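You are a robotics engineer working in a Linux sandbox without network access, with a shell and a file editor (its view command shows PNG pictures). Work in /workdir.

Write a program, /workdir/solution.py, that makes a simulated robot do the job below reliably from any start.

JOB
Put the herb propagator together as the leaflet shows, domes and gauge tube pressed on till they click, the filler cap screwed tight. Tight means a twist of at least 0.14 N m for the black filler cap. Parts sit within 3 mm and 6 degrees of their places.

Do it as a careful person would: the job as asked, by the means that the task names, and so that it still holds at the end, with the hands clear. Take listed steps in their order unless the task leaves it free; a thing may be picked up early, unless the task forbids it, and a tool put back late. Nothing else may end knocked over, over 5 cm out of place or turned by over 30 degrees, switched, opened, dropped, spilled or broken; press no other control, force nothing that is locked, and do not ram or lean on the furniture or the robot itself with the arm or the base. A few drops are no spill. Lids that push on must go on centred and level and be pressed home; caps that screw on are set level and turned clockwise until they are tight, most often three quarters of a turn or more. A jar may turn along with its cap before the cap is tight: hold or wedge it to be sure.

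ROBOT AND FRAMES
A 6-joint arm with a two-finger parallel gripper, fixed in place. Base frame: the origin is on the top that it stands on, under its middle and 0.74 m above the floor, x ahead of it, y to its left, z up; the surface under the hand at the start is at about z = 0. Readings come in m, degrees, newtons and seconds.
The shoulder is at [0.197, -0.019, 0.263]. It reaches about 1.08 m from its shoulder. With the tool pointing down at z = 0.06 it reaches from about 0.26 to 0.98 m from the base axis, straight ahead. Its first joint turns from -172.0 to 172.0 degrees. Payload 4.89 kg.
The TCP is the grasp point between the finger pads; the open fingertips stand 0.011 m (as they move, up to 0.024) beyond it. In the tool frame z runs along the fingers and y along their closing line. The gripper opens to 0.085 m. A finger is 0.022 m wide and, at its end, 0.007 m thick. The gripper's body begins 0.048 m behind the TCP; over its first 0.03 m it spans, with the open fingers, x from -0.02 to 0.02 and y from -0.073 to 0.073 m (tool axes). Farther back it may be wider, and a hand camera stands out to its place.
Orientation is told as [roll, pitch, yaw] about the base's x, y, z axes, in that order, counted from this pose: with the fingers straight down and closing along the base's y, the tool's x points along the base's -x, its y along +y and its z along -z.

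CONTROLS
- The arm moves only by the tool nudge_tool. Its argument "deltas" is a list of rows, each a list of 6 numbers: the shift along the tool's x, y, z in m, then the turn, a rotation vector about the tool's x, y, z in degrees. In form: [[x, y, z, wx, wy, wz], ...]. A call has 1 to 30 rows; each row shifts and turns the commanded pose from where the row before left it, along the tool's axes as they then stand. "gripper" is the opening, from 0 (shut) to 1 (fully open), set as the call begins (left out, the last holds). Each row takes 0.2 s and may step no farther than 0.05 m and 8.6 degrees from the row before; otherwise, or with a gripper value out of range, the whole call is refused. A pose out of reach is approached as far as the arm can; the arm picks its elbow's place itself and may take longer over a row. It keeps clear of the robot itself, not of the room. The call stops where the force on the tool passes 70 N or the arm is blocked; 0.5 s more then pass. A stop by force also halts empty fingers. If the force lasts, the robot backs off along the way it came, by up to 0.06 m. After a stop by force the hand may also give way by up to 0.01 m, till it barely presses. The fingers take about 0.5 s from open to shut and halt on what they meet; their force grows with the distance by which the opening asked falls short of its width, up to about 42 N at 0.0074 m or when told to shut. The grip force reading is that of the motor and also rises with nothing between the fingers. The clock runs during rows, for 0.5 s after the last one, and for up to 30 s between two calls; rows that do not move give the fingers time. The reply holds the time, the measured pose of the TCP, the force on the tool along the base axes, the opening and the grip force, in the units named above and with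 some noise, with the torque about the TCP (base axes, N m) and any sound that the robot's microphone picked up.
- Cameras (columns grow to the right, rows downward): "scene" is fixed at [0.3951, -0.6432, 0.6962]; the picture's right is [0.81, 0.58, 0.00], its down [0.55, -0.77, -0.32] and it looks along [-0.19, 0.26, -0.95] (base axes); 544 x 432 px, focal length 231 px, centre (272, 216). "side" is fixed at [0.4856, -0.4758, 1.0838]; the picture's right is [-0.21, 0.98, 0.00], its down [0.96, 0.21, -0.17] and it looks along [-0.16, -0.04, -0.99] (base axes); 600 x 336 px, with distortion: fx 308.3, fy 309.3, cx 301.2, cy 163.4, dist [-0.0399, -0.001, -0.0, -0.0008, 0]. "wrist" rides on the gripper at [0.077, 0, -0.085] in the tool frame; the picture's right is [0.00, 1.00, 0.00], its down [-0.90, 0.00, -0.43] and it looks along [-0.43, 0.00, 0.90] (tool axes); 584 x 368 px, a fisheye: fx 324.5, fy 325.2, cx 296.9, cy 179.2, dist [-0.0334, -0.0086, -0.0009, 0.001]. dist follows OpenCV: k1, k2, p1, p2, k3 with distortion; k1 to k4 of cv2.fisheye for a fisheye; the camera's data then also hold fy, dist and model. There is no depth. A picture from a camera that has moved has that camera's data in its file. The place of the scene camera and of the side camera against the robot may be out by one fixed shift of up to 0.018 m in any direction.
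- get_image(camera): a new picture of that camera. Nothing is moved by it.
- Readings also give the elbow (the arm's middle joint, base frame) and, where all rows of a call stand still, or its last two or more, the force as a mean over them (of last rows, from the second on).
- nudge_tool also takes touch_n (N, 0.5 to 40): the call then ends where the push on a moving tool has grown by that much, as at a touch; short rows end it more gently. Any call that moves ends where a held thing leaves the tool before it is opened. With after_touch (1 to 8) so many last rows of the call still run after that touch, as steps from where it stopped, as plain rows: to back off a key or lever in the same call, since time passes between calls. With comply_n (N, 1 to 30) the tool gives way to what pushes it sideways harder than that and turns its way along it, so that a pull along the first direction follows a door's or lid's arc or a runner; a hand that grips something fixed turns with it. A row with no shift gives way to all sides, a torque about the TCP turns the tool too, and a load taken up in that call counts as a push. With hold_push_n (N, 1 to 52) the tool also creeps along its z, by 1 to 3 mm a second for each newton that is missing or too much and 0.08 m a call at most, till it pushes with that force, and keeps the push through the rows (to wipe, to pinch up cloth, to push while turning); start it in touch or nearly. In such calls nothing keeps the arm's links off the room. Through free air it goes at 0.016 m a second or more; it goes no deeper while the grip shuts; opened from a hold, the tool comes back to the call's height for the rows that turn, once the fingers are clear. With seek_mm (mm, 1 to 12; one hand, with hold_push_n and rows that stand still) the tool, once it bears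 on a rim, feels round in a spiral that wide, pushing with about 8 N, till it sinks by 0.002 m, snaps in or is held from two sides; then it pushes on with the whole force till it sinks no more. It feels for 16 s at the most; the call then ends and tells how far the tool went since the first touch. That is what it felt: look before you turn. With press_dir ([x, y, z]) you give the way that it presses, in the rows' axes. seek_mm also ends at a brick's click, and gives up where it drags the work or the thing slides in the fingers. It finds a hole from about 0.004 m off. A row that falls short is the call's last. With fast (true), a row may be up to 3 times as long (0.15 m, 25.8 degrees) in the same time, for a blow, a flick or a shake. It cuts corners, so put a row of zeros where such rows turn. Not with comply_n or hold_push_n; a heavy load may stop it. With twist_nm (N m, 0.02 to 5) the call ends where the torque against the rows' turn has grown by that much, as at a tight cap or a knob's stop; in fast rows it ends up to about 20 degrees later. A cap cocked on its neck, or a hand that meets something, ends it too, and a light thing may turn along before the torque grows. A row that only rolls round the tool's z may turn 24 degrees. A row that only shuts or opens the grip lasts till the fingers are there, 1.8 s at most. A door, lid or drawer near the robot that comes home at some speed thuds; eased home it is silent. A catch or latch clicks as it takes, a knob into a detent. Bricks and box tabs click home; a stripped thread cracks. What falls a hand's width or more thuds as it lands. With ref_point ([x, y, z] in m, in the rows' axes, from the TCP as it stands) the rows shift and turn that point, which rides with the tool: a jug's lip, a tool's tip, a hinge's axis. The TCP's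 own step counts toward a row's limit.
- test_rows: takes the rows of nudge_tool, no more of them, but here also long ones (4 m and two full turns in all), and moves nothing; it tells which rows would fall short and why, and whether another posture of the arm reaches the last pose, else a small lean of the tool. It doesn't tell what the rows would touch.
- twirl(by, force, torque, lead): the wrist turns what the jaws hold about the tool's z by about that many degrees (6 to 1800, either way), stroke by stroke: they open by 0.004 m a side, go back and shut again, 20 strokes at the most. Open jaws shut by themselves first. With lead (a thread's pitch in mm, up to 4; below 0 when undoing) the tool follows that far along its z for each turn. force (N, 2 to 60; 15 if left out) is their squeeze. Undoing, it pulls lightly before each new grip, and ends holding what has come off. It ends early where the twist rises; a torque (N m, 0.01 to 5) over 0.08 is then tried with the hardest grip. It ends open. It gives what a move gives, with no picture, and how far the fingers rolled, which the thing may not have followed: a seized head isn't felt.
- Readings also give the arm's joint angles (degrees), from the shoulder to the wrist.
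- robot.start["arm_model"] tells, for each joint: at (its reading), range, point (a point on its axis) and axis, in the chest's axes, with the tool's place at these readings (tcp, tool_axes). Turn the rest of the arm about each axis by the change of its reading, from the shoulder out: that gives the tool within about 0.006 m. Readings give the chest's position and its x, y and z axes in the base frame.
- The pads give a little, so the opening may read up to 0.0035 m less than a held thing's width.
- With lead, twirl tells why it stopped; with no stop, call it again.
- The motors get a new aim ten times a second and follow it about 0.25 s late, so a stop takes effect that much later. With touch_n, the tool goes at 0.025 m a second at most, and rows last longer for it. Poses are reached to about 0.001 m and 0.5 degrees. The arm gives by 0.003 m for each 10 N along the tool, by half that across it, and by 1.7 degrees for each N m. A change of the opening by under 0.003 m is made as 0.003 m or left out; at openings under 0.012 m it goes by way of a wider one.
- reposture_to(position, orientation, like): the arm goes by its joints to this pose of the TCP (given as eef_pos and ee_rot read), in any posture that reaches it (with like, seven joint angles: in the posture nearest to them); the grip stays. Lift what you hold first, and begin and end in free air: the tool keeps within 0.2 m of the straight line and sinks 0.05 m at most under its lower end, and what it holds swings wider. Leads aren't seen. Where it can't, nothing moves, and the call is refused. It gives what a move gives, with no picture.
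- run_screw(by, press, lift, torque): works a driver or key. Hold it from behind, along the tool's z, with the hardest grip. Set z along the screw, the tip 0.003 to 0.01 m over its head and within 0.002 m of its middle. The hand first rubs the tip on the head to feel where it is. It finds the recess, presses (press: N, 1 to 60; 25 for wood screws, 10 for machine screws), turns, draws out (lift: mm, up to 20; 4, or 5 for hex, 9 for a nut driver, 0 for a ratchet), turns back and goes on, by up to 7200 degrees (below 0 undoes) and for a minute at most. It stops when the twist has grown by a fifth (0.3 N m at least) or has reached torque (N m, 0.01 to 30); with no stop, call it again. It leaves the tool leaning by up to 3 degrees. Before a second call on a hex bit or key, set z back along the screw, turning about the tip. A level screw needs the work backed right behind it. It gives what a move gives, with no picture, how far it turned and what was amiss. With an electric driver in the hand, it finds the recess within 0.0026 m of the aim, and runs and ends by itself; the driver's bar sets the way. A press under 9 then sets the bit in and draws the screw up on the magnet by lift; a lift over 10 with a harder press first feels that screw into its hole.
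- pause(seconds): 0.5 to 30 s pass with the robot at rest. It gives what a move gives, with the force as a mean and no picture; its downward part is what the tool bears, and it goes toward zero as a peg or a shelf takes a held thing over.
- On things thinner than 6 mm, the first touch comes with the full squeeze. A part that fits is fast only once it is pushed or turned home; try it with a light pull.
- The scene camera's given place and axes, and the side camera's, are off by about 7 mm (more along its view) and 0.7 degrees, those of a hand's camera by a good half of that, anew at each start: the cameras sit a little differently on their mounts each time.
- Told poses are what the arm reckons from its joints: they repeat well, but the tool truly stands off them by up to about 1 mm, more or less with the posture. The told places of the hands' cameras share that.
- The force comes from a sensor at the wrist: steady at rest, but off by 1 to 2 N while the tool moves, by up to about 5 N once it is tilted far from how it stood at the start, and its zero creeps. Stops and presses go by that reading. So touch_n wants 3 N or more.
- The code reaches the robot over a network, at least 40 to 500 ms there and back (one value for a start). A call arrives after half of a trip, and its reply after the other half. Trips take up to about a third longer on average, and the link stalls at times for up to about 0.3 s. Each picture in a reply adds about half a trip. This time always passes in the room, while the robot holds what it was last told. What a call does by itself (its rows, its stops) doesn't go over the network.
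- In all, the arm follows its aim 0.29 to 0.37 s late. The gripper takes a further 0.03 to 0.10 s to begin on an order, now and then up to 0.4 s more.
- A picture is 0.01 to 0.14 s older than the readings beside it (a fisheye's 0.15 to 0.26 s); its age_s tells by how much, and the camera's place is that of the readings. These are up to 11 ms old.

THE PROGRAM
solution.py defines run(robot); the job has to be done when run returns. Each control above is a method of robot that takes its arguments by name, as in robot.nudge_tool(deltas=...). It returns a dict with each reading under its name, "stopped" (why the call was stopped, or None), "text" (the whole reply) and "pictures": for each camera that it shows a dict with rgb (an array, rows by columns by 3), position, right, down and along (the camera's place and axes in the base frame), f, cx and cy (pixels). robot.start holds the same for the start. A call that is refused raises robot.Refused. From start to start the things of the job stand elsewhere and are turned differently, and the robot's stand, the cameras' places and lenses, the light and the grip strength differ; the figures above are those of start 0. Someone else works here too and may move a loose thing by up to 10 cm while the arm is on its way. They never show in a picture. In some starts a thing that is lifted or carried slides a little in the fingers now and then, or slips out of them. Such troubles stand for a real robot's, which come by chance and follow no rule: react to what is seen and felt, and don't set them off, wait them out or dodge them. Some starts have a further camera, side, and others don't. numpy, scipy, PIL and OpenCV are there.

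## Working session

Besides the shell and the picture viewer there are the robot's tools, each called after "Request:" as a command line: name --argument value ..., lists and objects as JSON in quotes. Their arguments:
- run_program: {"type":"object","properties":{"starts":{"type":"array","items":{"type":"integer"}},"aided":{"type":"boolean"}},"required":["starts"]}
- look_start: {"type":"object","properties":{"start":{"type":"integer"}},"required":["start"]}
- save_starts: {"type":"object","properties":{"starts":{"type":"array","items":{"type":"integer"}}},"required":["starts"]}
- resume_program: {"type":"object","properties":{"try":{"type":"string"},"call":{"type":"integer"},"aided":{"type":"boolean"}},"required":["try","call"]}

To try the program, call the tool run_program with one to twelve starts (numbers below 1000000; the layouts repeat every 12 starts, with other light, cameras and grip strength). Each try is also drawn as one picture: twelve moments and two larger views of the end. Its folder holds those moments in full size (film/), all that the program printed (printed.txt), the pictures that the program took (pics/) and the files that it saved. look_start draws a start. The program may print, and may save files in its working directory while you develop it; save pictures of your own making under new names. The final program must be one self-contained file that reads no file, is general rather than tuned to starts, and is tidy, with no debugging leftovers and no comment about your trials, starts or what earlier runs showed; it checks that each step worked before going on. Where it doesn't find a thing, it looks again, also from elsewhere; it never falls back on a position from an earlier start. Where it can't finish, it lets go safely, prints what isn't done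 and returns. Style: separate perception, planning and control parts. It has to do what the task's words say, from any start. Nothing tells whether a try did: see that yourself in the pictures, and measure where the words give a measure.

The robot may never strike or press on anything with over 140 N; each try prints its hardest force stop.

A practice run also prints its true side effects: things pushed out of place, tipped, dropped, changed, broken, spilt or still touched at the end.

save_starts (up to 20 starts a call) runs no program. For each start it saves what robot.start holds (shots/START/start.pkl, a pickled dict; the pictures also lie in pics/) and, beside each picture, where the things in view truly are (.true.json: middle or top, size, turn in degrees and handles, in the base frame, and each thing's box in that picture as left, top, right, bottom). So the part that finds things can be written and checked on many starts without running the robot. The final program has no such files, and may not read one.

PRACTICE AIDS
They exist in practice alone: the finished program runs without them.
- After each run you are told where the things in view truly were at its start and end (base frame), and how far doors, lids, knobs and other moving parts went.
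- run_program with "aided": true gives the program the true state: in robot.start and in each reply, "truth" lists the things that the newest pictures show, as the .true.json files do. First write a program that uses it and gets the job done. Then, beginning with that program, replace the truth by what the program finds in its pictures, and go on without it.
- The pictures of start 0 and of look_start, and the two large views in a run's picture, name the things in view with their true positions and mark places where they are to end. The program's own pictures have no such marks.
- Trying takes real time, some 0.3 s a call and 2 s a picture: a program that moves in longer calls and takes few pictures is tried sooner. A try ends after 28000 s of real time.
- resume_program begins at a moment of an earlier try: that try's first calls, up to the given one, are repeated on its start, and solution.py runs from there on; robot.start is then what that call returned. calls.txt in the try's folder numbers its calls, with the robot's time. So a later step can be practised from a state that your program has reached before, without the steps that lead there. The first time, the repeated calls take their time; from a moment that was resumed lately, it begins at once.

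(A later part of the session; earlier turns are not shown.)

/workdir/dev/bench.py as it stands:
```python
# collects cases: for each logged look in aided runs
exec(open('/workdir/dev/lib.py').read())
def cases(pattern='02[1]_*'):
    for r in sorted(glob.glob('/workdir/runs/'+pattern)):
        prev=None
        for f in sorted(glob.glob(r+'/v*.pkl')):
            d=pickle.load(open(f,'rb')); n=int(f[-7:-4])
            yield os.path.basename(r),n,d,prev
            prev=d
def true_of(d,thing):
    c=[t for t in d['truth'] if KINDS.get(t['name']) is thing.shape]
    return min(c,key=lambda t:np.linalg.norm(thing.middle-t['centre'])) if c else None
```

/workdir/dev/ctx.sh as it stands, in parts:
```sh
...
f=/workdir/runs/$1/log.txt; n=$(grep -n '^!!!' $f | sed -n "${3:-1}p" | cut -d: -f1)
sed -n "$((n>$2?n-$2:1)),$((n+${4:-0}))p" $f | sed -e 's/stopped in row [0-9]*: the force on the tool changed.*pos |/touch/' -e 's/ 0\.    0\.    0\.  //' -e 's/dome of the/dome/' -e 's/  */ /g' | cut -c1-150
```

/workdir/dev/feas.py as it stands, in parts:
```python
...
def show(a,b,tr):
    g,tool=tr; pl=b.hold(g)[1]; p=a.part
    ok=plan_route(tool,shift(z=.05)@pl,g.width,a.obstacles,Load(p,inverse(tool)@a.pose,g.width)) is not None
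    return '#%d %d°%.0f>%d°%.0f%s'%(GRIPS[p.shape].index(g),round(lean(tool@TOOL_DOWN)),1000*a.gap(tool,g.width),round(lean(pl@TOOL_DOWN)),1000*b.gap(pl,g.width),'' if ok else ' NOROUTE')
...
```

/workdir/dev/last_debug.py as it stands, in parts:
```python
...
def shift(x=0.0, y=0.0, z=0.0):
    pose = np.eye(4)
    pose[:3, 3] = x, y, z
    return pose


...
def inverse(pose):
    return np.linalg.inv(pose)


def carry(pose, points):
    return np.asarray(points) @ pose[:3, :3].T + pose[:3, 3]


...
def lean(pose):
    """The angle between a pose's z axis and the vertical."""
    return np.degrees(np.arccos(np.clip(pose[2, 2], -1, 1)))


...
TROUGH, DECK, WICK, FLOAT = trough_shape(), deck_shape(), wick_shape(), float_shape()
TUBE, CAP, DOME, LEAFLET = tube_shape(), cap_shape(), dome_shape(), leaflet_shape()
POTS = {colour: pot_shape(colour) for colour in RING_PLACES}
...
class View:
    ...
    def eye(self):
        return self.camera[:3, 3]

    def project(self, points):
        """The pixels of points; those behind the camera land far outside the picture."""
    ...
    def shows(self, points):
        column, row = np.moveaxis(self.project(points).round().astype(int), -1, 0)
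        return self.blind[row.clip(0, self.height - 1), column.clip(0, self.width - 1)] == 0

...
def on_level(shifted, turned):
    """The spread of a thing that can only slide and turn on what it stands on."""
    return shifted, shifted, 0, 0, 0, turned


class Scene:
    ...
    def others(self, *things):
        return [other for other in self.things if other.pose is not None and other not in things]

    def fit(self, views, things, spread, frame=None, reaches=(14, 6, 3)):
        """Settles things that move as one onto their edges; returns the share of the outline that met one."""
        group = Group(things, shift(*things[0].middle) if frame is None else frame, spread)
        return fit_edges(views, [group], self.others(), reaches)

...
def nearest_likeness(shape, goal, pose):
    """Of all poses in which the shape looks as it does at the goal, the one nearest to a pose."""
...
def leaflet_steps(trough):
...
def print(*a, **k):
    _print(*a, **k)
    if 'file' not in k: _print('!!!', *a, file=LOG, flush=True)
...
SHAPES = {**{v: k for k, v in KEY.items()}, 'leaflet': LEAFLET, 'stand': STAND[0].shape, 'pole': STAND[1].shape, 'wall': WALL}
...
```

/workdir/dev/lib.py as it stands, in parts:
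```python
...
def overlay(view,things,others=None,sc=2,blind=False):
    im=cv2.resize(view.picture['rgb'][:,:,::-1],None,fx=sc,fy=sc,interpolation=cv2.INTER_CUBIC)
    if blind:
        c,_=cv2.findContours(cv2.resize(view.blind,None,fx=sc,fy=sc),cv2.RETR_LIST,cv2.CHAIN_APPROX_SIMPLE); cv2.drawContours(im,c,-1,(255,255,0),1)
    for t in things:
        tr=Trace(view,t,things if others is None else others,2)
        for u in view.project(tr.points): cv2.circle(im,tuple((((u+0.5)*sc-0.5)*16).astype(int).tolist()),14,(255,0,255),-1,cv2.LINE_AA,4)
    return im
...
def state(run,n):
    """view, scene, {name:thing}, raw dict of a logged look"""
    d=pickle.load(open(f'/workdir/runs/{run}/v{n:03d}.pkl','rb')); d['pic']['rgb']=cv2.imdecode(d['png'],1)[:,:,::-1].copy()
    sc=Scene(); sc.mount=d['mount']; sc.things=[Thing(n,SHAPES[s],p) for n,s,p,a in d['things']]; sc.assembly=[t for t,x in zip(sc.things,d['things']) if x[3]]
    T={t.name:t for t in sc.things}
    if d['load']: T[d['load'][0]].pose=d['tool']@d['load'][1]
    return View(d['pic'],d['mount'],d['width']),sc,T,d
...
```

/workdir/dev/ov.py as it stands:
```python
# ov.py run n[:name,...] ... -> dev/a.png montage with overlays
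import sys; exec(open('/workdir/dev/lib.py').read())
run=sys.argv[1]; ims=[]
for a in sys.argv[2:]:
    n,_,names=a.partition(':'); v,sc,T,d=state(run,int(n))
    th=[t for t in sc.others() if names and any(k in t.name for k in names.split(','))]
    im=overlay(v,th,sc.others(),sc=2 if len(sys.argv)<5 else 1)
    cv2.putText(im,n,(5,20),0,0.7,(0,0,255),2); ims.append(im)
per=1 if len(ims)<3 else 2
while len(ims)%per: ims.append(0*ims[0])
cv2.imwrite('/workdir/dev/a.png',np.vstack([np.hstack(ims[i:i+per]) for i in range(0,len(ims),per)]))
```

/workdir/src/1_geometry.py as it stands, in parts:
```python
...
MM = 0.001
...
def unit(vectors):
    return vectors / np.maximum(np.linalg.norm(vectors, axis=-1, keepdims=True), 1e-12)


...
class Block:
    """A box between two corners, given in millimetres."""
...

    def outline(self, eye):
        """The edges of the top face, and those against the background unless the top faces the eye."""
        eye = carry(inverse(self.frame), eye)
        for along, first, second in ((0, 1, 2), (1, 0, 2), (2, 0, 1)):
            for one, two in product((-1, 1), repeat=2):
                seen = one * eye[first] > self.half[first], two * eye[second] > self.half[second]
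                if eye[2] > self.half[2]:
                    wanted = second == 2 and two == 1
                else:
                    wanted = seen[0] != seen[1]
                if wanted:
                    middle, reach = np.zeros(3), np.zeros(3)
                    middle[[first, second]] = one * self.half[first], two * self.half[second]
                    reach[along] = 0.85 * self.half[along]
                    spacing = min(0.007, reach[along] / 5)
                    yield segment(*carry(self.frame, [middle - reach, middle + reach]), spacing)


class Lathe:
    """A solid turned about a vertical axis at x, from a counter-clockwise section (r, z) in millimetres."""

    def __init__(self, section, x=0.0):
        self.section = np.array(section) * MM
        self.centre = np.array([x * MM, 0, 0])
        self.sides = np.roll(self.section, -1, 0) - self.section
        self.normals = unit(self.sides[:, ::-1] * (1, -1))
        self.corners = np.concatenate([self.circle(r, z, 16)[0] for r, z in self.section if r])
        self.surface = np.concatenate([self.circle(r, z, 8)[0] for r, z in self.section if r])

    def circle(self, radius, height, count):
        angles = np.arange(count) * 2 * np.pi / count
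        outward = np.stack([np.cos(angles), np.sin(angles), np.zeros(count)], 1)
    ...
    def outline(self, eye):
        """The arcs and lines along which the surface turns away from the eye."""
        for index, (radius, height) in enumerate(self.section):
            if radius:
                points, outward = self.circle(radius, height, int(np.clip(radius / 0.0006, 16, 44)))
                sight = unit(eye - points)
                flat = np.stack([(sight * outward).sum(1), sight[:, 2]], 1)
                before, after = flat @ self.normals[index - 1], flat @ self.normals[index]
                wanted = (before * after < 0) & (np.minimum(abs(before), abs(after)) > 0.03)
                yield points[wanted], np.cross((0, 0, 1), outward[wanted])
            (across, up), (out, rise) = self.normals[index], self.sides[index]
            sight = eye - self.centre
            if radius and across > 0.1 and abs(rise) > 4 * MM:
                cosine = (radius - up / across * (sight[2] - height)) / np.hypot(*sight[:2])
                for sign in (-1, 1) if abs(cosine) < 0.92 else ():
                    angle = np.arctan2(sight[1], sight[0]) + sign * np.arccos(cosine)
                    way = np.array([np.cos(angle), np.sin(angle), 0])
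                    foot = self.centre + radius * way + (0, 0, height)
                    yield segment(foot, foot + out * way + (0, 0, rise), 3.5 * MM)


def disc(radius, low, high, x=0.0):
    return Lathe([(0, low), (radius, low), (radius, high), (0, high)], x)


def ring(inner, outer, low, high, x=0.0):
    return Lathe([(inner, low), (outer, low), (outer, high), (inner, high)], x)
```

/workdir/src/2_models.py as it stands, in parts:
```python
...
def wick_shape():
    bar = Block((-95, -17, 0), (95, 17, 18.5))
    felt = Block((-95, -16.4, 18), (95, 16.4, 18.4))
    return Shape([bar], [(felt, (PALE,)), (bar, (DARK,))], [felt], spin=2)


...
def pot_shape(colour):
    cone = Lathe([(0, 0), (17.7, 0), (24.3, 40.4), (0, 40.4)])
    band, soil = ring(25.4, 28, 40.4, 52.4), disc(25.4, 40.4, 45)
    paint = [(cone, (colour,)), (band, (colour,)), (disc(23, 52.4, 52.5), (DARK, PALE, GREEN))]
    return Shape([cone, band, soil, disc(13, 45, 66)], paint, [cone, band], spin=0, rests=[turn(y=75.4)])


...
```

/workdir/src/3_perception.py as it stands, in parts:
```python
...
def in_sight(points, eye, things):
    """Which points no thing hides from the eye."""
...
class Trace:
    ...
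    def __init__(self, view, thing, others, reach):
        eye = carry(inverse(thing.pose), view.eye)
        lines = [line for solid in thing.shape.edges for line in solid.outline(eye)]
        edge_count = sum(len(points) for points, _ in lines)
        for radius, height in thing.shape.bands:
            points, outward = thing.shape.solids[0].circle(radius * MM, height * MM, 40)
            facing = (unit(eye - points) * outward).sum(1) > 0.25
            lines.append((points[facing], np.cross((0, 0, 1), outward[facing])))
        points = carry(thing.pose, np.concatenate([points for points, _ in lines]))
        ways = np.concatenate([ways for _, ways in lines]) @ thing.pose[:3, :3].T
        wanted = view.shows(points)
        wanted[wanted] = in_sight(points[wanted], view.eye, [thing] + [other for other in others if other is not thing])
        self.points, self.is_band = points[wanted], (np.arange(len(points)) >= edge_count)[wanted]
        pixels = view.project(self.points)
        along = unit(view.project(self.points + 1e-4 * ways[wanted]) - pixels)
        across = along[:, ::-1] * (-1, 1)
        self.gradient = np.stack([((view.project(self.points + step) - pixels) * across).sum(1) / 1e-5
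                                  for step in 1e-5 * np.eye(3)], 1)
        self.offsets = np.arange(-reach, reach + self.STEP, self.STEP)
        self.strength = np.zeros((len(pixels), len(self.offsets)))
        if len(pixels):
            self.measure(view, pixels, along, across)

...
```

View /workdir/dev/a.png

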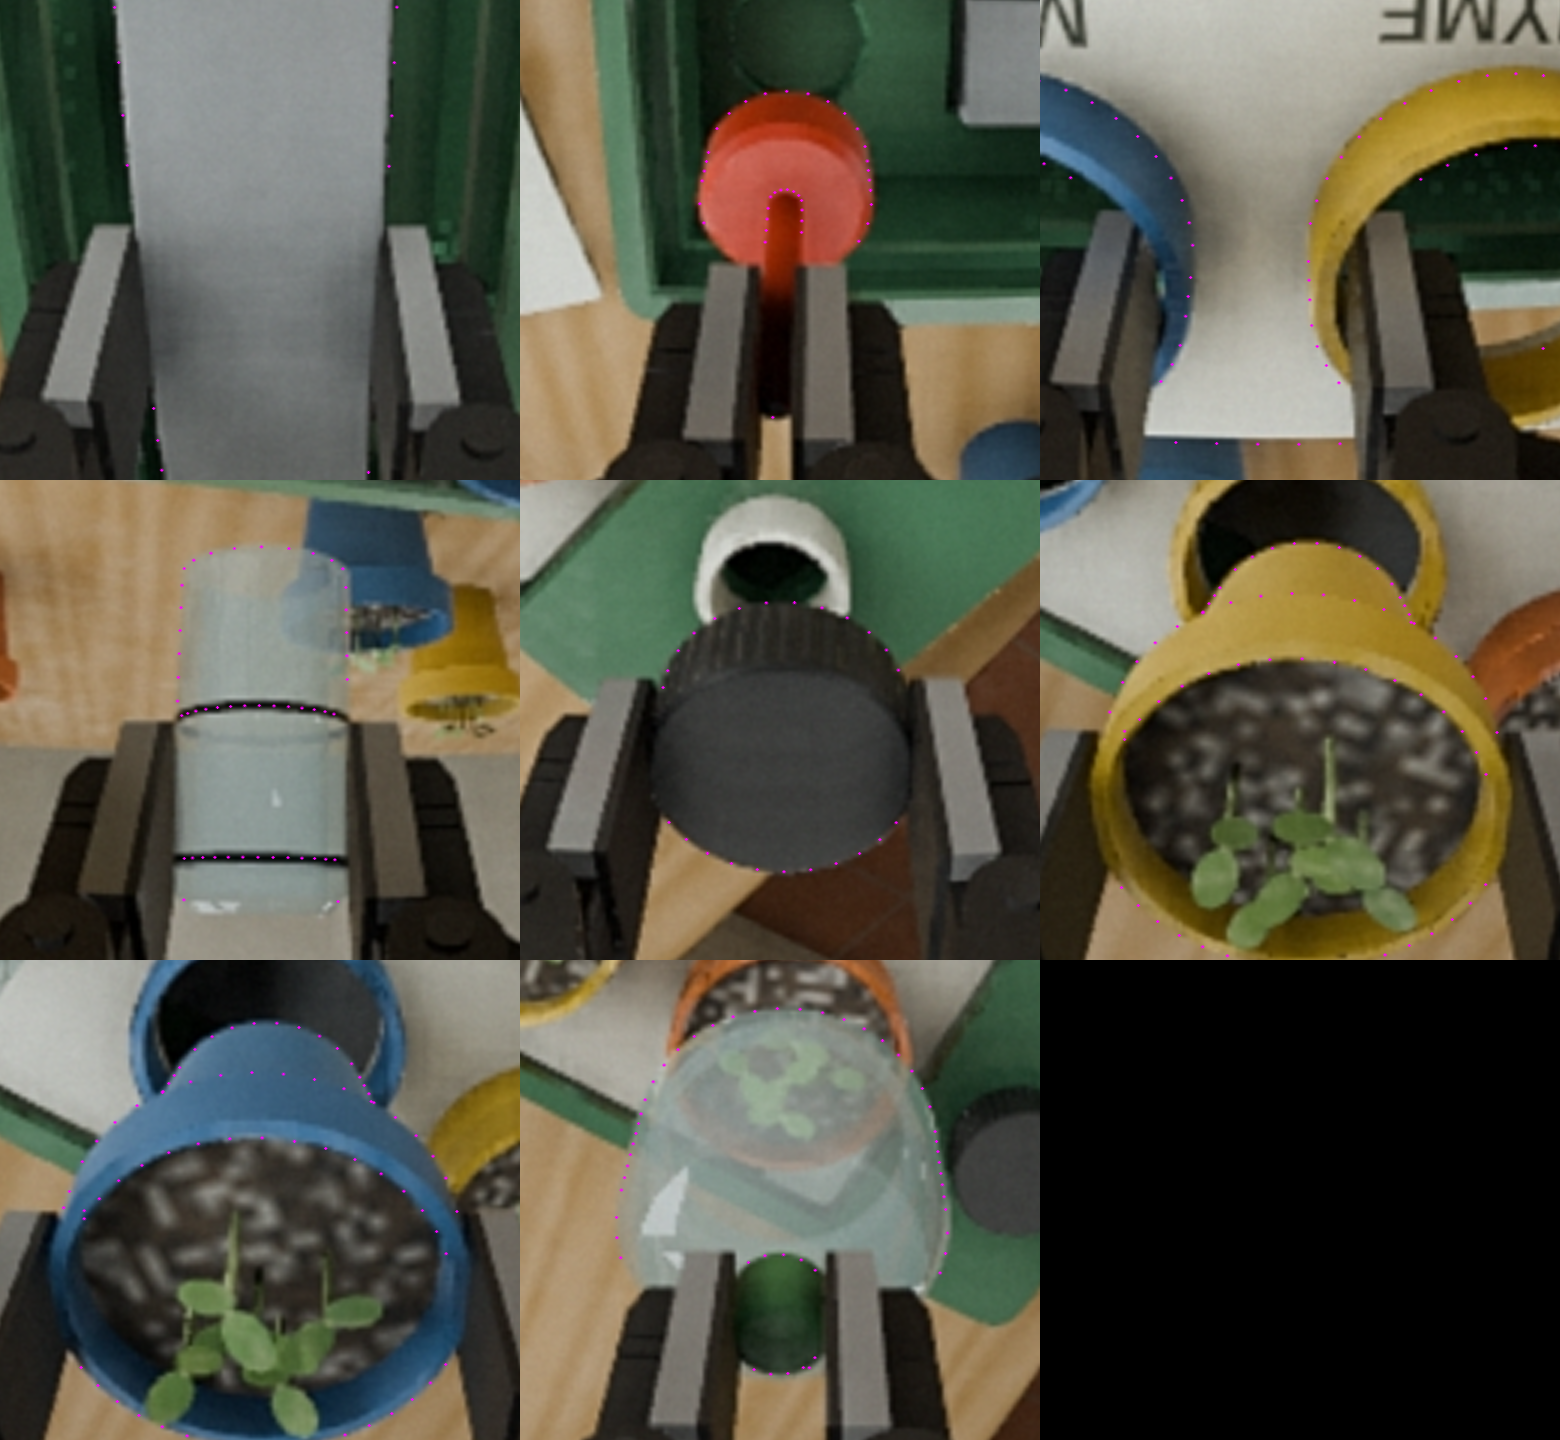

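```bash
cd /workdir && cat > dev/b1.py <<'E'
# basin test: fits of standing parts from perturbed starts
import sys; exec(open('/workdir/dev/bench.py').read())
if len(sys.argv)>1: exec(open(sys.argv[1]).read())
rng=np.random.default_rng(0); R={}
NAME={v:k for k,v in SHAPES.items()}
C=list(cases())
for i,(r,n,d,prev) in enumerate(C):
    nxt=C[i+1][2] if i+1<len(C) and C[i+1][0]==r else None
    if not d['load'] and prev and prev['load']: name,kind=prev['load'][0],'left'
    elif not d['load'] and nxt and nxt['load']: name,kind=nxt['load'][0],'pre'
    else: continue
    v,sc,T,_=state(r,n); th=T[name]; t=true_of(d,th)
    if not t or (th.shape is TUBE and kind=='left' and t['tilt']>5): continue
    if t['centre'][2]>0.04 or th.shape is WICK and kind=='left': kind+='A'
    base=shift(*(t['centre']-th.middle)*(1,1,0))@th.pose
    if kind=='leftA' :
        st=[s for s in leaflet_steps(T['trough']) if s.part.name==name][0]
        if st.base.name!='trough': st.base.pose=T[st.base.name].pose
        if lean(st.goal)>1: continue
        base=shift(*(t['centre']-carry(st.goal,th.shape.middle))*(1,1,0))@nearest_likeness(th.shape,st.goal,th.pose)
        if th.shape is CAP or th.shape is DOME: continue
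    res=[]
    for k in range(5):
        th.pose=shift(*(rng.normal(size=2)*0.0015*(k>0)),0)@base
        s=sc.fit([v],[th],on_level(0.002,1)); res.append([*(th.middle-t['centre'])[:2]*1000,s])
    res=np.array(res); R.setdefault(('pot' if th.shape in POTS.values() else NAME[th.shape],kind),[]).append((r,n,res))
for k,L in sorted(R.items()):
    a=np.concatenate([x[2] for x in L]); e=np.linalg.norm(a[:,:2],axis=1); sp=np.array([np.ptp(x[2][:,:2],axis=0).max() for x in L])
    print(k,len(L),'err med %.2f p90 %.2f max %.2f | unstable %d | support min %.2f med %.2f'%(np.median(e),np.percentile(e,90),e.max(),(sp>0.8).sum(),a[:,2].min(),np.median(a[:,2])),[(x[0][-2:],x[1]) for x,s in zip(L,sp) if s>0.8 or x[2][:,2].min()<.5][:5])
E
time python3 dev/b1.py
```

```text
('cap', 'pre') 7 err med 0.53 p90 2.31 max 2.49 | unstable 0 | support min 0.76 med 0.85 []
('deck', 'leftA') 7 err med 0.52 p90 1.41 max 1.42 | unstable 0 | support min 0.91 med 0.97 []
('deck', 'pre') 7 err med 0.93 p90 1.52 max 1.52 | unstable 0 | support min 0.88 med 0.92 []
('dome', 'left') 1 err med 0.95 p90 0.96 max 0.96 | unstable 0 | support min 0.84 med 0.86 []
('dome', 'pre') 18 err med 0.82 p90 1.60 max 1.68 | unstable 0 | support min 0.71 med 0.77 []
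('float', 'left') 7 err med 0.60 p90 1.51 max 1.56 | unstable 0 | support min 0.83 med 0.85 []
('float', 'pre') 7 err med 0.80 p90 1.47 max 1.50 | unstable 0 | support min 0.88 med 0.91 []
('pot', 'leftA') 19 err med 1.05 p90 1.88 max 2.71 | unstable 2 | support min 0.54 med 0.86 [('t2', 53), ('t8', 61)]
('pot', 'pre') 19 err med 1.00 p90 1.54 max 1.63 | unstable 0 | support min 0.82 med 0.89 []
('tube', 'leftA') 7 err med 0.80 p90 1.28 max 1.31 | unstable 0 | support min 0.58 med 0.79 []
('tube', 'pre') 7 err med 0.73 p90 1.97 max 2.41 | unstable 3 | support min 0.36 med 0.72 [('t4', 46), ('t7', 35), ('t8', 36)]
('wick', 'leftA') 8 err med 1.25 p90 2.32 max 2.41 | unstable 3 | support min 0.77 med 0.93 [('t2', 14), ('t7', 17), ('t8', 15)]
('wick', 'pre') 8 err med 1.09 p90 2.14 max 4.86 | unstable 7 | support min 0.36 med 0.65 [('t0', 11), ('t2', 11), ('t3', 17), ('t4', 11), ('t5', 11)]
real	0m34.766s
user	0m52.537s
sys	0m0.754s
```

```bash
cd /workdir && grep -n -A28 '== wick' runs/021_start0/log.txt | sed -e 's/stopped in row [0-9]*: the force on the tool changed.*pos |/touch/' -e 's/  */ /g' | cut -c1-130; python3 dev/ov.py 021_start0 10:wick 11:wick 12:wick,trough 13:wick,trough 14:wick,trough 15:wick,trough
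```

```text
21:== wick bar call 25
22- look 9 (209.7 -812.4 123.7 | h180.0 lean0.2) call 27 t60 real72
23- search wick bar 0.73 (229.1 -814.4 0.0 | h166.7 lean0.0) err[ 1.1 -0.4 0.3] tilt0 1.1s
24- fit yellow pot 1 0.89 [ 1.04 -0.24 0. 0. 0. -0. ] err[ 0.3 -0.4 0. ] tilt0
25- grasp wick bar 0 (229.1 -814.4 33.9 | h166.7 lean0.0) gap10.5
26- look 10 (229.6 -814.0 68.8 | h166.8 lean0.1) call 31 t67 real78
27- fit wick bar 1 0.92 [-1.54 0.03 0. 0. 0. 0.14] err[-0.4 -0.4 0.3] tilt0
28- look 11 (227.1 -814.2 33.7 | h166.8 lean0.1) call 33 t70 real79
29- fit wick bar 1 0.68 [-0.02 -0.09 0. 0. 0. 0.11] err[-0.4 -0.5 0.3] tilt0
30- width 32.0
31- look 12 (265.0 -515.3 111.1 | h87.2 lean0.2) call 37 t78 real84
32- INHAND wick bar moved(tool) [-0.4 0.1 0.1] tilt 0 vs 0 w32.0
33- fit wick bar 1 0.69 [-0. 0.06 0.12 -0. 0.07 -0. ] err[ 0. 0.5 -0.1] tilt0
34- fit wick bar 1 0.90 [-0. 0.19 1.5 -0.06 -0.2 0.15] err[ 0.1 0.3 -1.4] tilt0
35- fit wick bar 1 0.90 [-0. 0.19 1.54 -0.06 -0.19 0.14] err[ 0.2 0.3 -1.5] tilt0
36- fit trough 1 0.90 [-0.14 0.01 0. 0. 0. -0.04] err[-0.1 0. 0.1] tilt0
37- look 13 (264.8 -516.4 52.6 | h87.2 lean0.6) call 40 t84 real87
38- INHAND wick bar moved(tool) [-0.7 0.2 -0.5] tilt 1 vs 1 w32.0
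39- fit wick bar 1 0.90 [-0. 0.06 0.06 -0. -0.07 0.02] err[ 0.1 0.6 -2. ] tilt1
40- fit wick bar 1 0.90 [-0. 0.05 0.14 -0.02 -0.21 0.05] err[ 0.1 0.5 -2.1] tilt1
41- fit wick bar 1 0.90 [-0. 0.05 0.14 -0.02 -0.21 0.05] err[ 0.1 0.5 -2.1] tilt1
42- fit trough 1 0.86 [ 0.11 -0.01 0. 0. 0. 0.07] err[-0. 0. 0.1] tilt0
43- stop: touch heard None (264.8 -516.6 44.9 | h87.2 lean0.6) [-0.5, 0.3, -0.1] w32.0
44- bears at 2.2
45- look 14 (264.6 -517.3 125.8 | h87.2 lean0.5) call 44 t89 real90
46- fit trough 1 0.92 [ 0.12 0.14 0. 0. 0. -0.06] err[0.1 0.1 0.1] tilt0
47- fit wick bar 1 0.93 [-0.16 -3.32 0. 0. 0. -0.02] err[-0.1 -2.2 -2. ] tilt1
48-!!! wick bar: it does not sit in its place
49- look 15 (264.6 -497.8 133.1 | h90.1 lean0.2) call 47 t92 real92
```

View /workdir/dev/a.png

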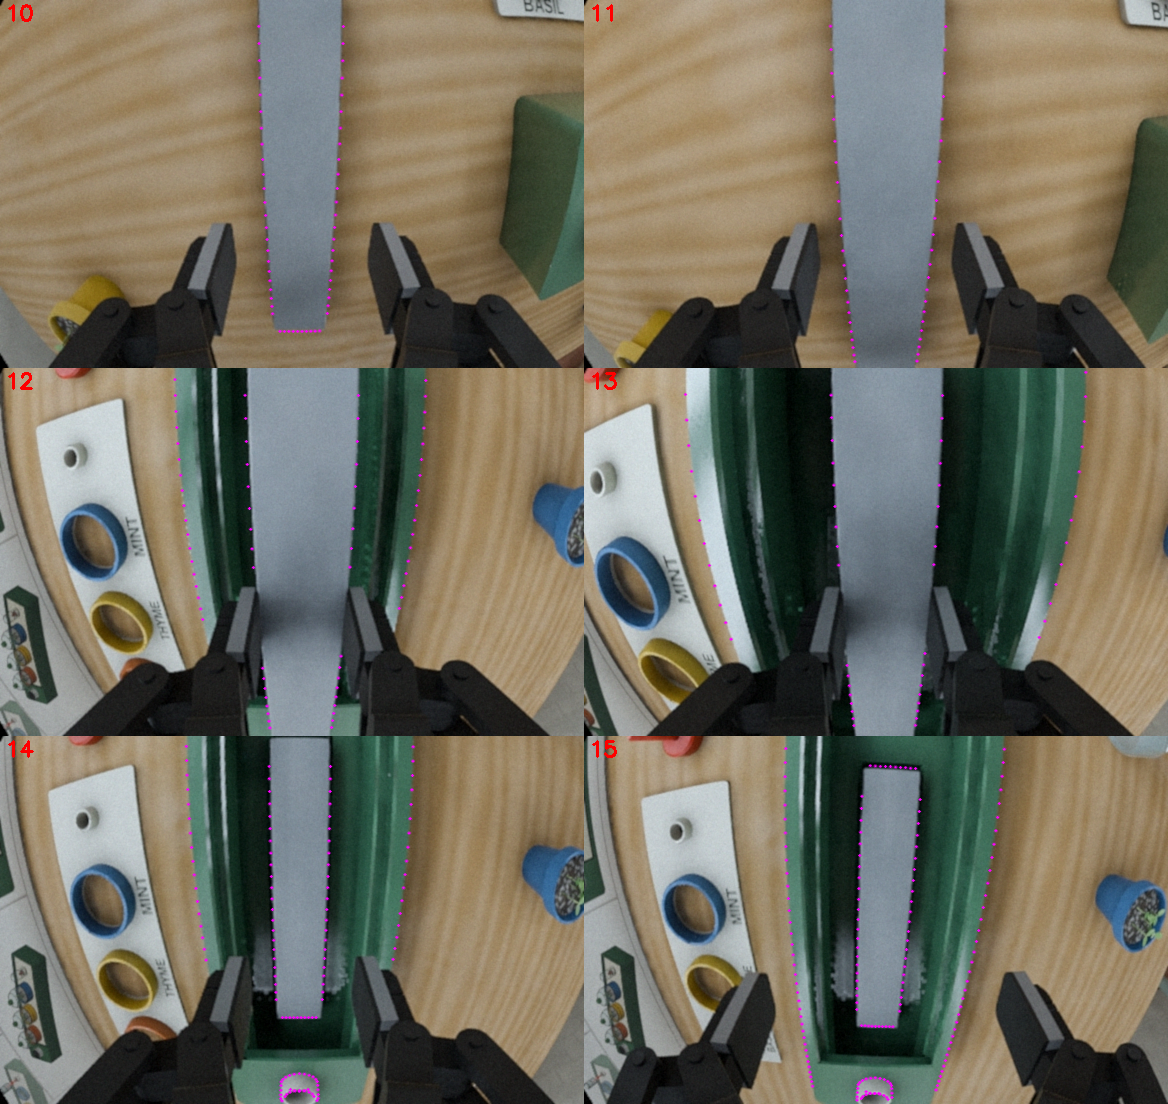

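```bash
cd /workdir && cat > dev/t.py <<'E'
exec(open('/workdir/dev/bench.py').read())
tiles=[]
for r,n in (('021_start0',9),('021_start0',10),('021_start3',9),('021_start4',9),('021_start5',9),('021_start5',10),('021_start7',9),('021_start11',9)):
    v,sc,T,d=state(r,n); th=T['wick bar']; sc.fit([v],[th],on_level(.002,1))
    im=overlay(v,[th],sc.others(),5)
    for e in (1,-1):
        p=carry(th.pose,(e*.093,0,.015))
        if not v.shows(p[None])[0]: continue
        c=(v.project(p)*5).astype(int); x=np.clip(c[0]-190,0,im.shape[1]-380); y=np.clip(c[1]-110,0,im.shape[0]-220)
        t=im[y:y+220,x:x+380].copy(); s=carry(inverse(th.pose),v.eye)*1000; cv2.putText(t,'%s %d eye %.0f %.0f %.0f'%(r[-2:],n,e*s[0]-95,s[1],s[2]),(3,14),0,.5,(0,0,255),1); tiles.append(t)
while len(tiles)%4: tiles.append(0*tiles[0])
cv2.imwrite('/workdir/dev/a.png',np.vstack([np.hstack(tiles[i:i+4]) for i in range(0,len(tiles),4)]))
E
python3 dev/t.py; cat dev/shapefit.py
```

```text
exec(open('dev/lib.py').read())
def dome(p):
    b=Lathe([(0,0),(p[0],0),(p[1],p[2]),(p[3],p[4]),(p[5],p[6]),(0,p[6]+.01)]); k=Lathe([(0,p[6]),(p[7],p[6]),(p[7],p[8]),(p[9],62),(0,62)])
    return Shape([b,k],[],[b,k],spin=0)
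def pot(p):
    c=Lathe([(0,0),(p[0],0),(p[1],p[2]),(0,p[2])]); b=ring(p[3],p[4],p[2],p[5])
    return Shape([c,b,disc(p[3],p[2],45),disc(13,45,66)],[],[c,b],spin=0)
def cap(p):
    b=Lathe([(0,0),(p[0],0),(p[1],p[2]),(p[3],p[4]),(0,p[4])]); return Shape([b],[],[b],spin=0)
def flo(p):
    b=Lathe([(0,0),(p[0],0),(p[1],p[2]),(0,p[2])]); s=disc(p[3],p[2],p[4]); return Shape([b,s],[],[b,s],spin=0)
def tube(p):
    b=Lathe([(0,0),(p[0],0),(p[0],p[1]),(p[2],p[3]),(0,p[3])]); return Shape([b],[],[b],[(p[0]+.1,p[4]),(p[0]+.1,p[5])],spin=0)
def wick(p):
    return Shape([Block((-95,-17,0),(95,17,p[2]))],[],[Block((-p[0],-p[1],p[2]-.5),(p[0],p[1],p[2]))],spin=2)
def deck(p):
    pl=Block((-p[0],-p[1],0),(p[0],p[1],p[2])); r=[ring(p[3],p[4],p[2],p[5],x) for x in p[6:9]]
    return Shape([pl,ring(6,8.8,5.6,16,106.5),*r],[],[pl,*r])
def trough(p):
    b=Block((-p[0],-p[1],0),(p[0],p[1],p[2])); n=ring(p[3],p[4],p[2],p[5],p[6]); return Shape(TROUGH.solids[:-1]+[n],[],[b,n])
SETS={'dome':(dome,[25,27.5,5,27,39,7,51,7,61,6],lambda s:s is DOME),'pot':(pot,[17.5,23.7,40.4,25.4,28,52.4],lambda s:s in POTS.values()),
 'cap':(cap,[17.8,17.8,15,17,16],lambda s:s is CAP),'float':(flo,[14.8,14.8,15,3,67.5],lambda s:s is FLOAT),'tube':(tube,[12.3,45,8.5,50,22.5,42.5],lambda s:s is TUBE),
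 'wick':(wick,[94.5,16.7,18.5],lambda s:s is WICK),'deck':(deck,[137,42.5,5.6,24.1,27.6,19,-100.5,-28.5,43.5],lambda s:s is DECK),'trough':(trough,[175,52.5,56.6,10.8,14,70.2,-140],lambda s:s is TROUGH)}
kind=sys.argv[1]; make,p,want=SETS[kind]; data=[]
for run in sys.argv[2:]:
  for f in sorted(glob.glob(f'runs/{run}/v*.pkl')):
    v,sc,T,d=state(run,int(f[-7:-4]))
    if np.allclose(v.mount,np.eye(4)): continue
    for t in sc.others():
        if want(t.shape) and not(d['load'] and d['load'][0]==t.name) and np.linalg.norm(t.middle-v.eye)<.27 and (t not in sc.assembly or kind in('trough','deck','tube')):
            if v.shows(carry(t.pose,t.shape.surface)).mean()>(.7 if t.shape.radius<.07 else .4):
                ob=[o for o in sc.others(t) if o.distance(np.linspace(v.eye,t.middle,9),1).min()<t.shape.radius]
                if sc.fit([v],[t],on_level(.002,1))>.45: data.append((v,t.pose,ob))
data=[data[i] for i in np.random.default_rng(0).permutation(len(data))[:30]]; print(kind,len(data))
G=np.array(list(product(np.arange(-1,1.01,.2)*MM,repeat=2)))
def score(p):
    sh=make(p); tot=[]
    for v,pose,ob in data:
        t=Thing('',sh,pose); tr=Trace(v,t,ob,6)
        if len(tr.points)<8: continue
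        x=((G@tr.gradient[:,:2].T-tr.offsets[0])/.5).clip(0,len(tr.offsets)-1.001); i=x.astype(int); r=np.arange(len(tr.points))
        s=tr.strength/(tr.strength.max(1,keepdims=True)+3)
        tot.append((s[r,i]*(1-(x-i))+s[r,i+1]*(x-i)).mean(1).max())
    return np.mean(tot)
p=np.array(p,float); best=score(p); print('start',best)
for st in (1,.5,.25,.12):
    for rep in range(3):
        imp=False
        for i in range(len(p)):
            for sg in (1,-1):
                q=p.copy(); q[i]+=sg*st; s=score(q)
                if s>best+3e-4: best,p,imp=s,q,True; break
        if not imp: break
print(kind,'%.3f'%best,p.round(2))
```

View /workdir/dev/a.png

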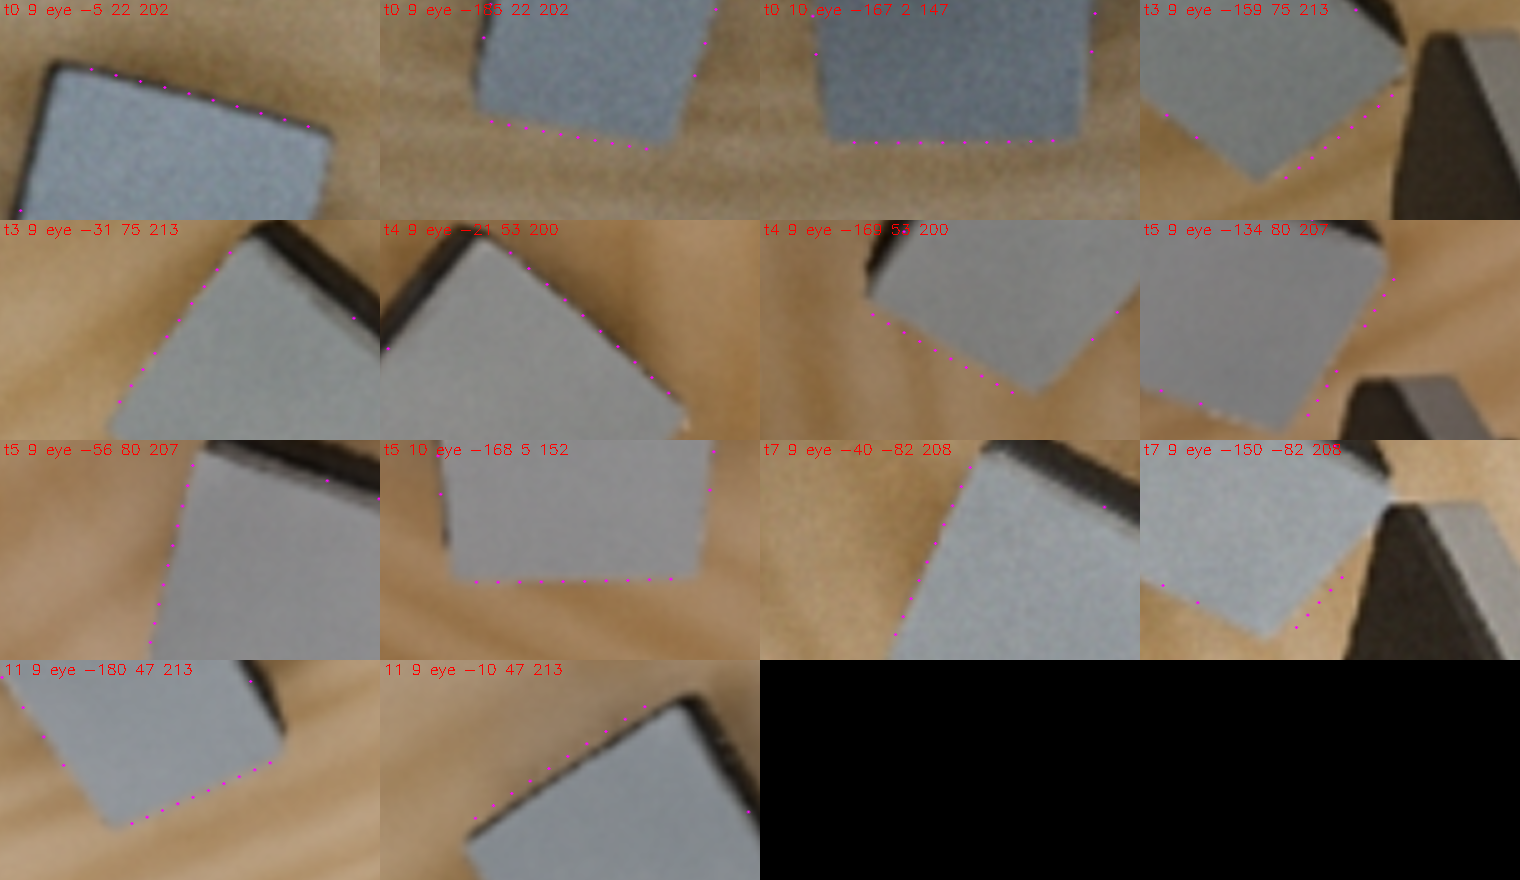

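```bash
cd /workdir && python3 - <<'E'
import re
p='src/2_models.py'; s=open(p).read()
s=s.replace("felt = Block((-95, -16.4, 18), (95, 16.4, 18.4))","felt = Block((-94, -16.1, 18), (94, 16.1, 18.4))")
open(p,'w').write(s)
p='src/3_perception.py'; s=open(p).read()
old=s[s.index("        wanted = view.shows(points)\n"):s.index("        self.points, self.is_band")]
new='''        wanted = view.shows(points) & (abs((unit(view.eye - points) * ways).sum(1)) < 0.94)
        wanted[wanted] = in_sight(points[wanted], view.eye, [thing] + [other for other in others if other is not thing])
'''
s=s.replace(old,new); open(p,'w').write(s)
E
python3 dev/b1.py
cat > dev/var1.py <<'E'
import inspect
src=open('/workdir/src/1_geometry.py').read(); i=src.index("    def outline(self, eye):\n        \"\"\"The arcs"); j=src.index("def disc(")
import textwrap
code=textwrap.dedent(src[i:j]).replace("yield points[wanted], np.cross","wanted |= (np.minimum(before, after) > 0.1) & (self.normals[index - 1] @ self.normals[index] < 0.5) & (height > 10*MM)\n            yield points[wanted], np.cross")
exec(code); Lathe.outline=outline
E
python3 dev/b1.py dev/var1.py
```

```text
('cap', 'pre') 7 err med 0.53 p90 2.29 max 2.47 | unstable 0 | support min 0.81 med 0.85 []
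('deck', 'leftA') 7 err med 0.52 p90 1.41 max 1.42 | unstable 0 | support min 0.91 med 0.97 []
('deck', 'pre') 7 err med 0.93 p90 1.52 max 1.52 | unstable 0 | support min 0.88 med 0.92 []
('dome', 'left') 1 err med 0.95 p90 0.96 max 0.96 | unstable 0 | support min 0.84 med 0.86 []
('dome', 'pre') 18 err med 0.82 p90 1.60 max 1.68 | unstable 0 | support min 0.64 med 0.76 []
('float', 'left') 7 err med 0.50 p90 1.51 max 1.56 | unstable 0 | support min 0.76 med 0.84 []
('float', 'pre') 7 err med 0.80 p90 1.47 max 1.50 | unstable 0 | support min 0.88 med 0.91 []
('pot', 'leftA') 19 err med 1.03 p90 1.88 max 2.71 | unstable 2 | support min 0.54 med 0.86 [('t2', 53), ('t8', 61)]
('pot', 'pre') 19 err med 1.00 p90 1.54 max 1.63 | unstable 0 | support min 0.80 med 0.89 []
('tube', 'leftA') 7 err med 0.79 p90 1.27 max 1.30 | unstable 0 | support min 0.58 med 0.80 []
('tube', 'pre') 7 err med 0.72 p90 1.62 max 2.56 | unstable 3 | support min 0.30 med 0.73 [('t4', 46), ('t7', 35), ('t8', 36)]
('wick', 'leftA') 8 err med 0.97 p90 1.23 max 3.37 | unstable 1 | support min 0.76 med 0.93 [('t0', 14)]
('wick', 'pre') 8 err med 1.30 p90 2.07 max 4.85 | unstable 7 | support min 0.90 med 0.92 [('t0', 11), ('t2', 11), ('t3', 17), ('t4', 11), ('t5', 11)]
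('cap', 'pre') 7 err med 0.53 p90 2.61 max 2.85 | unstable 0 | support min 0.78 med 0.85 []
('deck', 'leftA') 7 err med 0.59 p90 1.42 max 1.42 | unstable 0 | support min 0.83 med 0.88 []
('deck', 'pre') 7 err med 0.91 p90 1.49 max 1.50 | unstable 0 | support min 0.70 med 0.72 []
('dome', 'left') 1 err med 0.97 p90 0.98 max 0.99 | unstable 0 | support min 0.82 med 0.84 []
('dome', 'pre') 18 err med 0.83 p90 1.59 max 1.69 | unstable 0 | support min 0.52 med 0.71 []
('float', 'left') 7 err med 0.53 p90 1.39 max 1.63 | unstable 0 | support min 0.69 med 0.74 []
('float', 'pre') 7 err med 0.65 p90 1.60 max 1.86 | unstable 0 | support min 0.77 med 0.79 []
('pot', 'leftA') 19 err med 0.95 p90 1.42 max 1.60 | unstable 0 | support min 0.74 med 0.81 []
('pot', 'pre') 19 err med 0.99 p90 1.51 max 1.63 | unstable 0 | support min 0.81 med 0.86 []
('tube', 'leftA') 7 err med 0.79 p90 1.27 max 1.30 | unstable 0 | support min 0.58 med 0.80 []
('tube', 'pre') 7 err med 0.72 p90 1.62 max 2.56 | unstable 3 | support min 0.30 med 0.73 [('t4', 46), ('t7', 35), ('t8', 36)]
('wick', 'leftA') 8 err med 0.97 p90 1.23 max 3.37 | unstable 1 | support min 0.76 med 0.93 [('t0', 14)]
('wick', 'pre') 8 err med 1.30 p90 2.07 max 4.85 | unstable 7 | support min 0.90 med 0.92 [('t0', 11), ('t2', 11), ('t3', 17), ('t4', 11), ('t5', 11)]
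```

```bash
cd /workdir && python3 - <<'E'
p='src/1_geometry.py'; s=open(p).read()
s=s.replace('''    """A solid turned about a vertical axis at x, from a counter-clockwise section (r, z) in millimetres."""

    def __init__(self, section, x=0.0):
        self.section = np.array(section) * MM
''','''    """A solid turned about a vertical axis at x, from a counter-clockwise section (r, z) in millimetres."""

    def __init__(self, section, x=0.0, creased=False):
        self.section, self.creased = np.array(section) * MM, creased
''')
s=s.replace('''        """The arcs and lines along which the surface turns away from the eye."""''','''        """The arcs and lines along which the surface turns away from the eye, and its creases if they show."""''')
s=s.replace('''(np.minimum(abs(before), abs(after)) > 0.03)
''','''(np.minimum(abs(before), abs(after)) > 0.03)
                wanted |= self.creased & (np.minimum(before, after) > 0.1)
''')
s=s.replace('''def ring(inner, outer, low, high, x=0.0):
    return Lathe([(inner, low), (outer, low), (outer, high), (inner, high)], x)''','''def ring(inner, outer, low, high, x=0.0, creased=False):
    return Lathe([(inner, low), (outer, low), (outer, high), (inner, high)], x, creased)''')
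open(p,'w').write(s)
p='src/2_models.py'; s=open(p).read()
s=s.replace("ring(25.4, 28, 40.4, 52.4), disc","ring(25.4, 28, 40.4, 52.4, creased=True), disc")
open(p,'w').write(s)
E
cat > dev/crop.py <<'E'
# crop.py run:n:name ... -> zoomed crops after a small refit
import sys; exec(open('/workdir/dev/lib.py').read())
tiles=[]
for a in sys.argv[1:]:
    r,n,name=a.split(':'); v,sc,T,d=state(r,int(n)); th=[t for t in sc.others() if name in t.name]; th=min(th,key=lambda t:np.linalg.norm(t.middle-d['tool'][:3,3]))
    im=overlay(v,[th],sc.others(),3); c=(v.project(th.middle)*3).astype(int); x=np.clip(c[0]-260,0,im.shape[1]-520); y=np.clip(c[1]-200,0,im.shape[0]-400)
    t=im[y:y+400,x:x+520].copy(); cv2.putText(t,a,(3,14),0,.5,(0,0,255),1); tiles.append(t)
per=min(3,len(tiles))
while len(tiles)%per: tiles.append(0*tiles[0])
cv2.imwrite('/workdir/dev/a.png',np.vstack([np.hstack(tiles[i:i+per]) for i in range(0,len(tiles),per)]))
E
grep -n -B3 -A3 'grasp filler\|grasp gauge' runs/021_start8/log.txt | grep -E 'grasp|look|search' | cut -c1-140;  python3 dev/crop.py 021_start4:46:tube 021_start7:34:tube 021_start7:35:tube 021_start8:35:tube 021_start8:36:tube 021_start8:42:cap
```

```text
125:  grasp gauge tube 35 (-44.2 -462.4 28.0 | h-178.8 lean30.0) gap4.6
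126-  look 32 (-26.4 -461.2 58.0 | h-179.2 lean29.8) call 105 t169 real152
128-  look 33 (-42.8 -461.3 27.3 | h-179.3 lean29.8) call 107 t172 real154
133-  look 34 (203.6 -770.0 127.6 | h-150.2 lean0.2) call 116 t186 real162
134-    search gauge tube 0.92 (239.2 -778.1 12.3 | h135.6 lean90.0) err[ 0.4 -0.6 -0.7] tilt90 0.4s
135:  grasp gauge tube 7 (206.5 -746.0 29.1 | h135.6 lean45.0) gap4.7
136-  look 35 (189.4 -728.8 54.2 | h135.2 lean44.9) call 120 t193 real166
138-  look 36 (207.0 -746.2 29.1 | h135.1 lean44.9) call 122 t196 real167
160-    search filler cap 0.87 (-46.8 -316.9 0.0 | h-0.0 lean0.0) err[ 0.2 -0.9  0. ] tilt0 0.2s
163:  grasp filler cap 8 (-36.7 -316.9 29.2 | h-0.0 lean45.0) gap4.3
164-  look 41 (-11.3 -316.1 54.5 | h0.0 lean44.9) call 140 t225 real193
166-  look 42 (-37.5 -316.1 29.7 | h0.0 lean44.9) call 142 t228 real196
```

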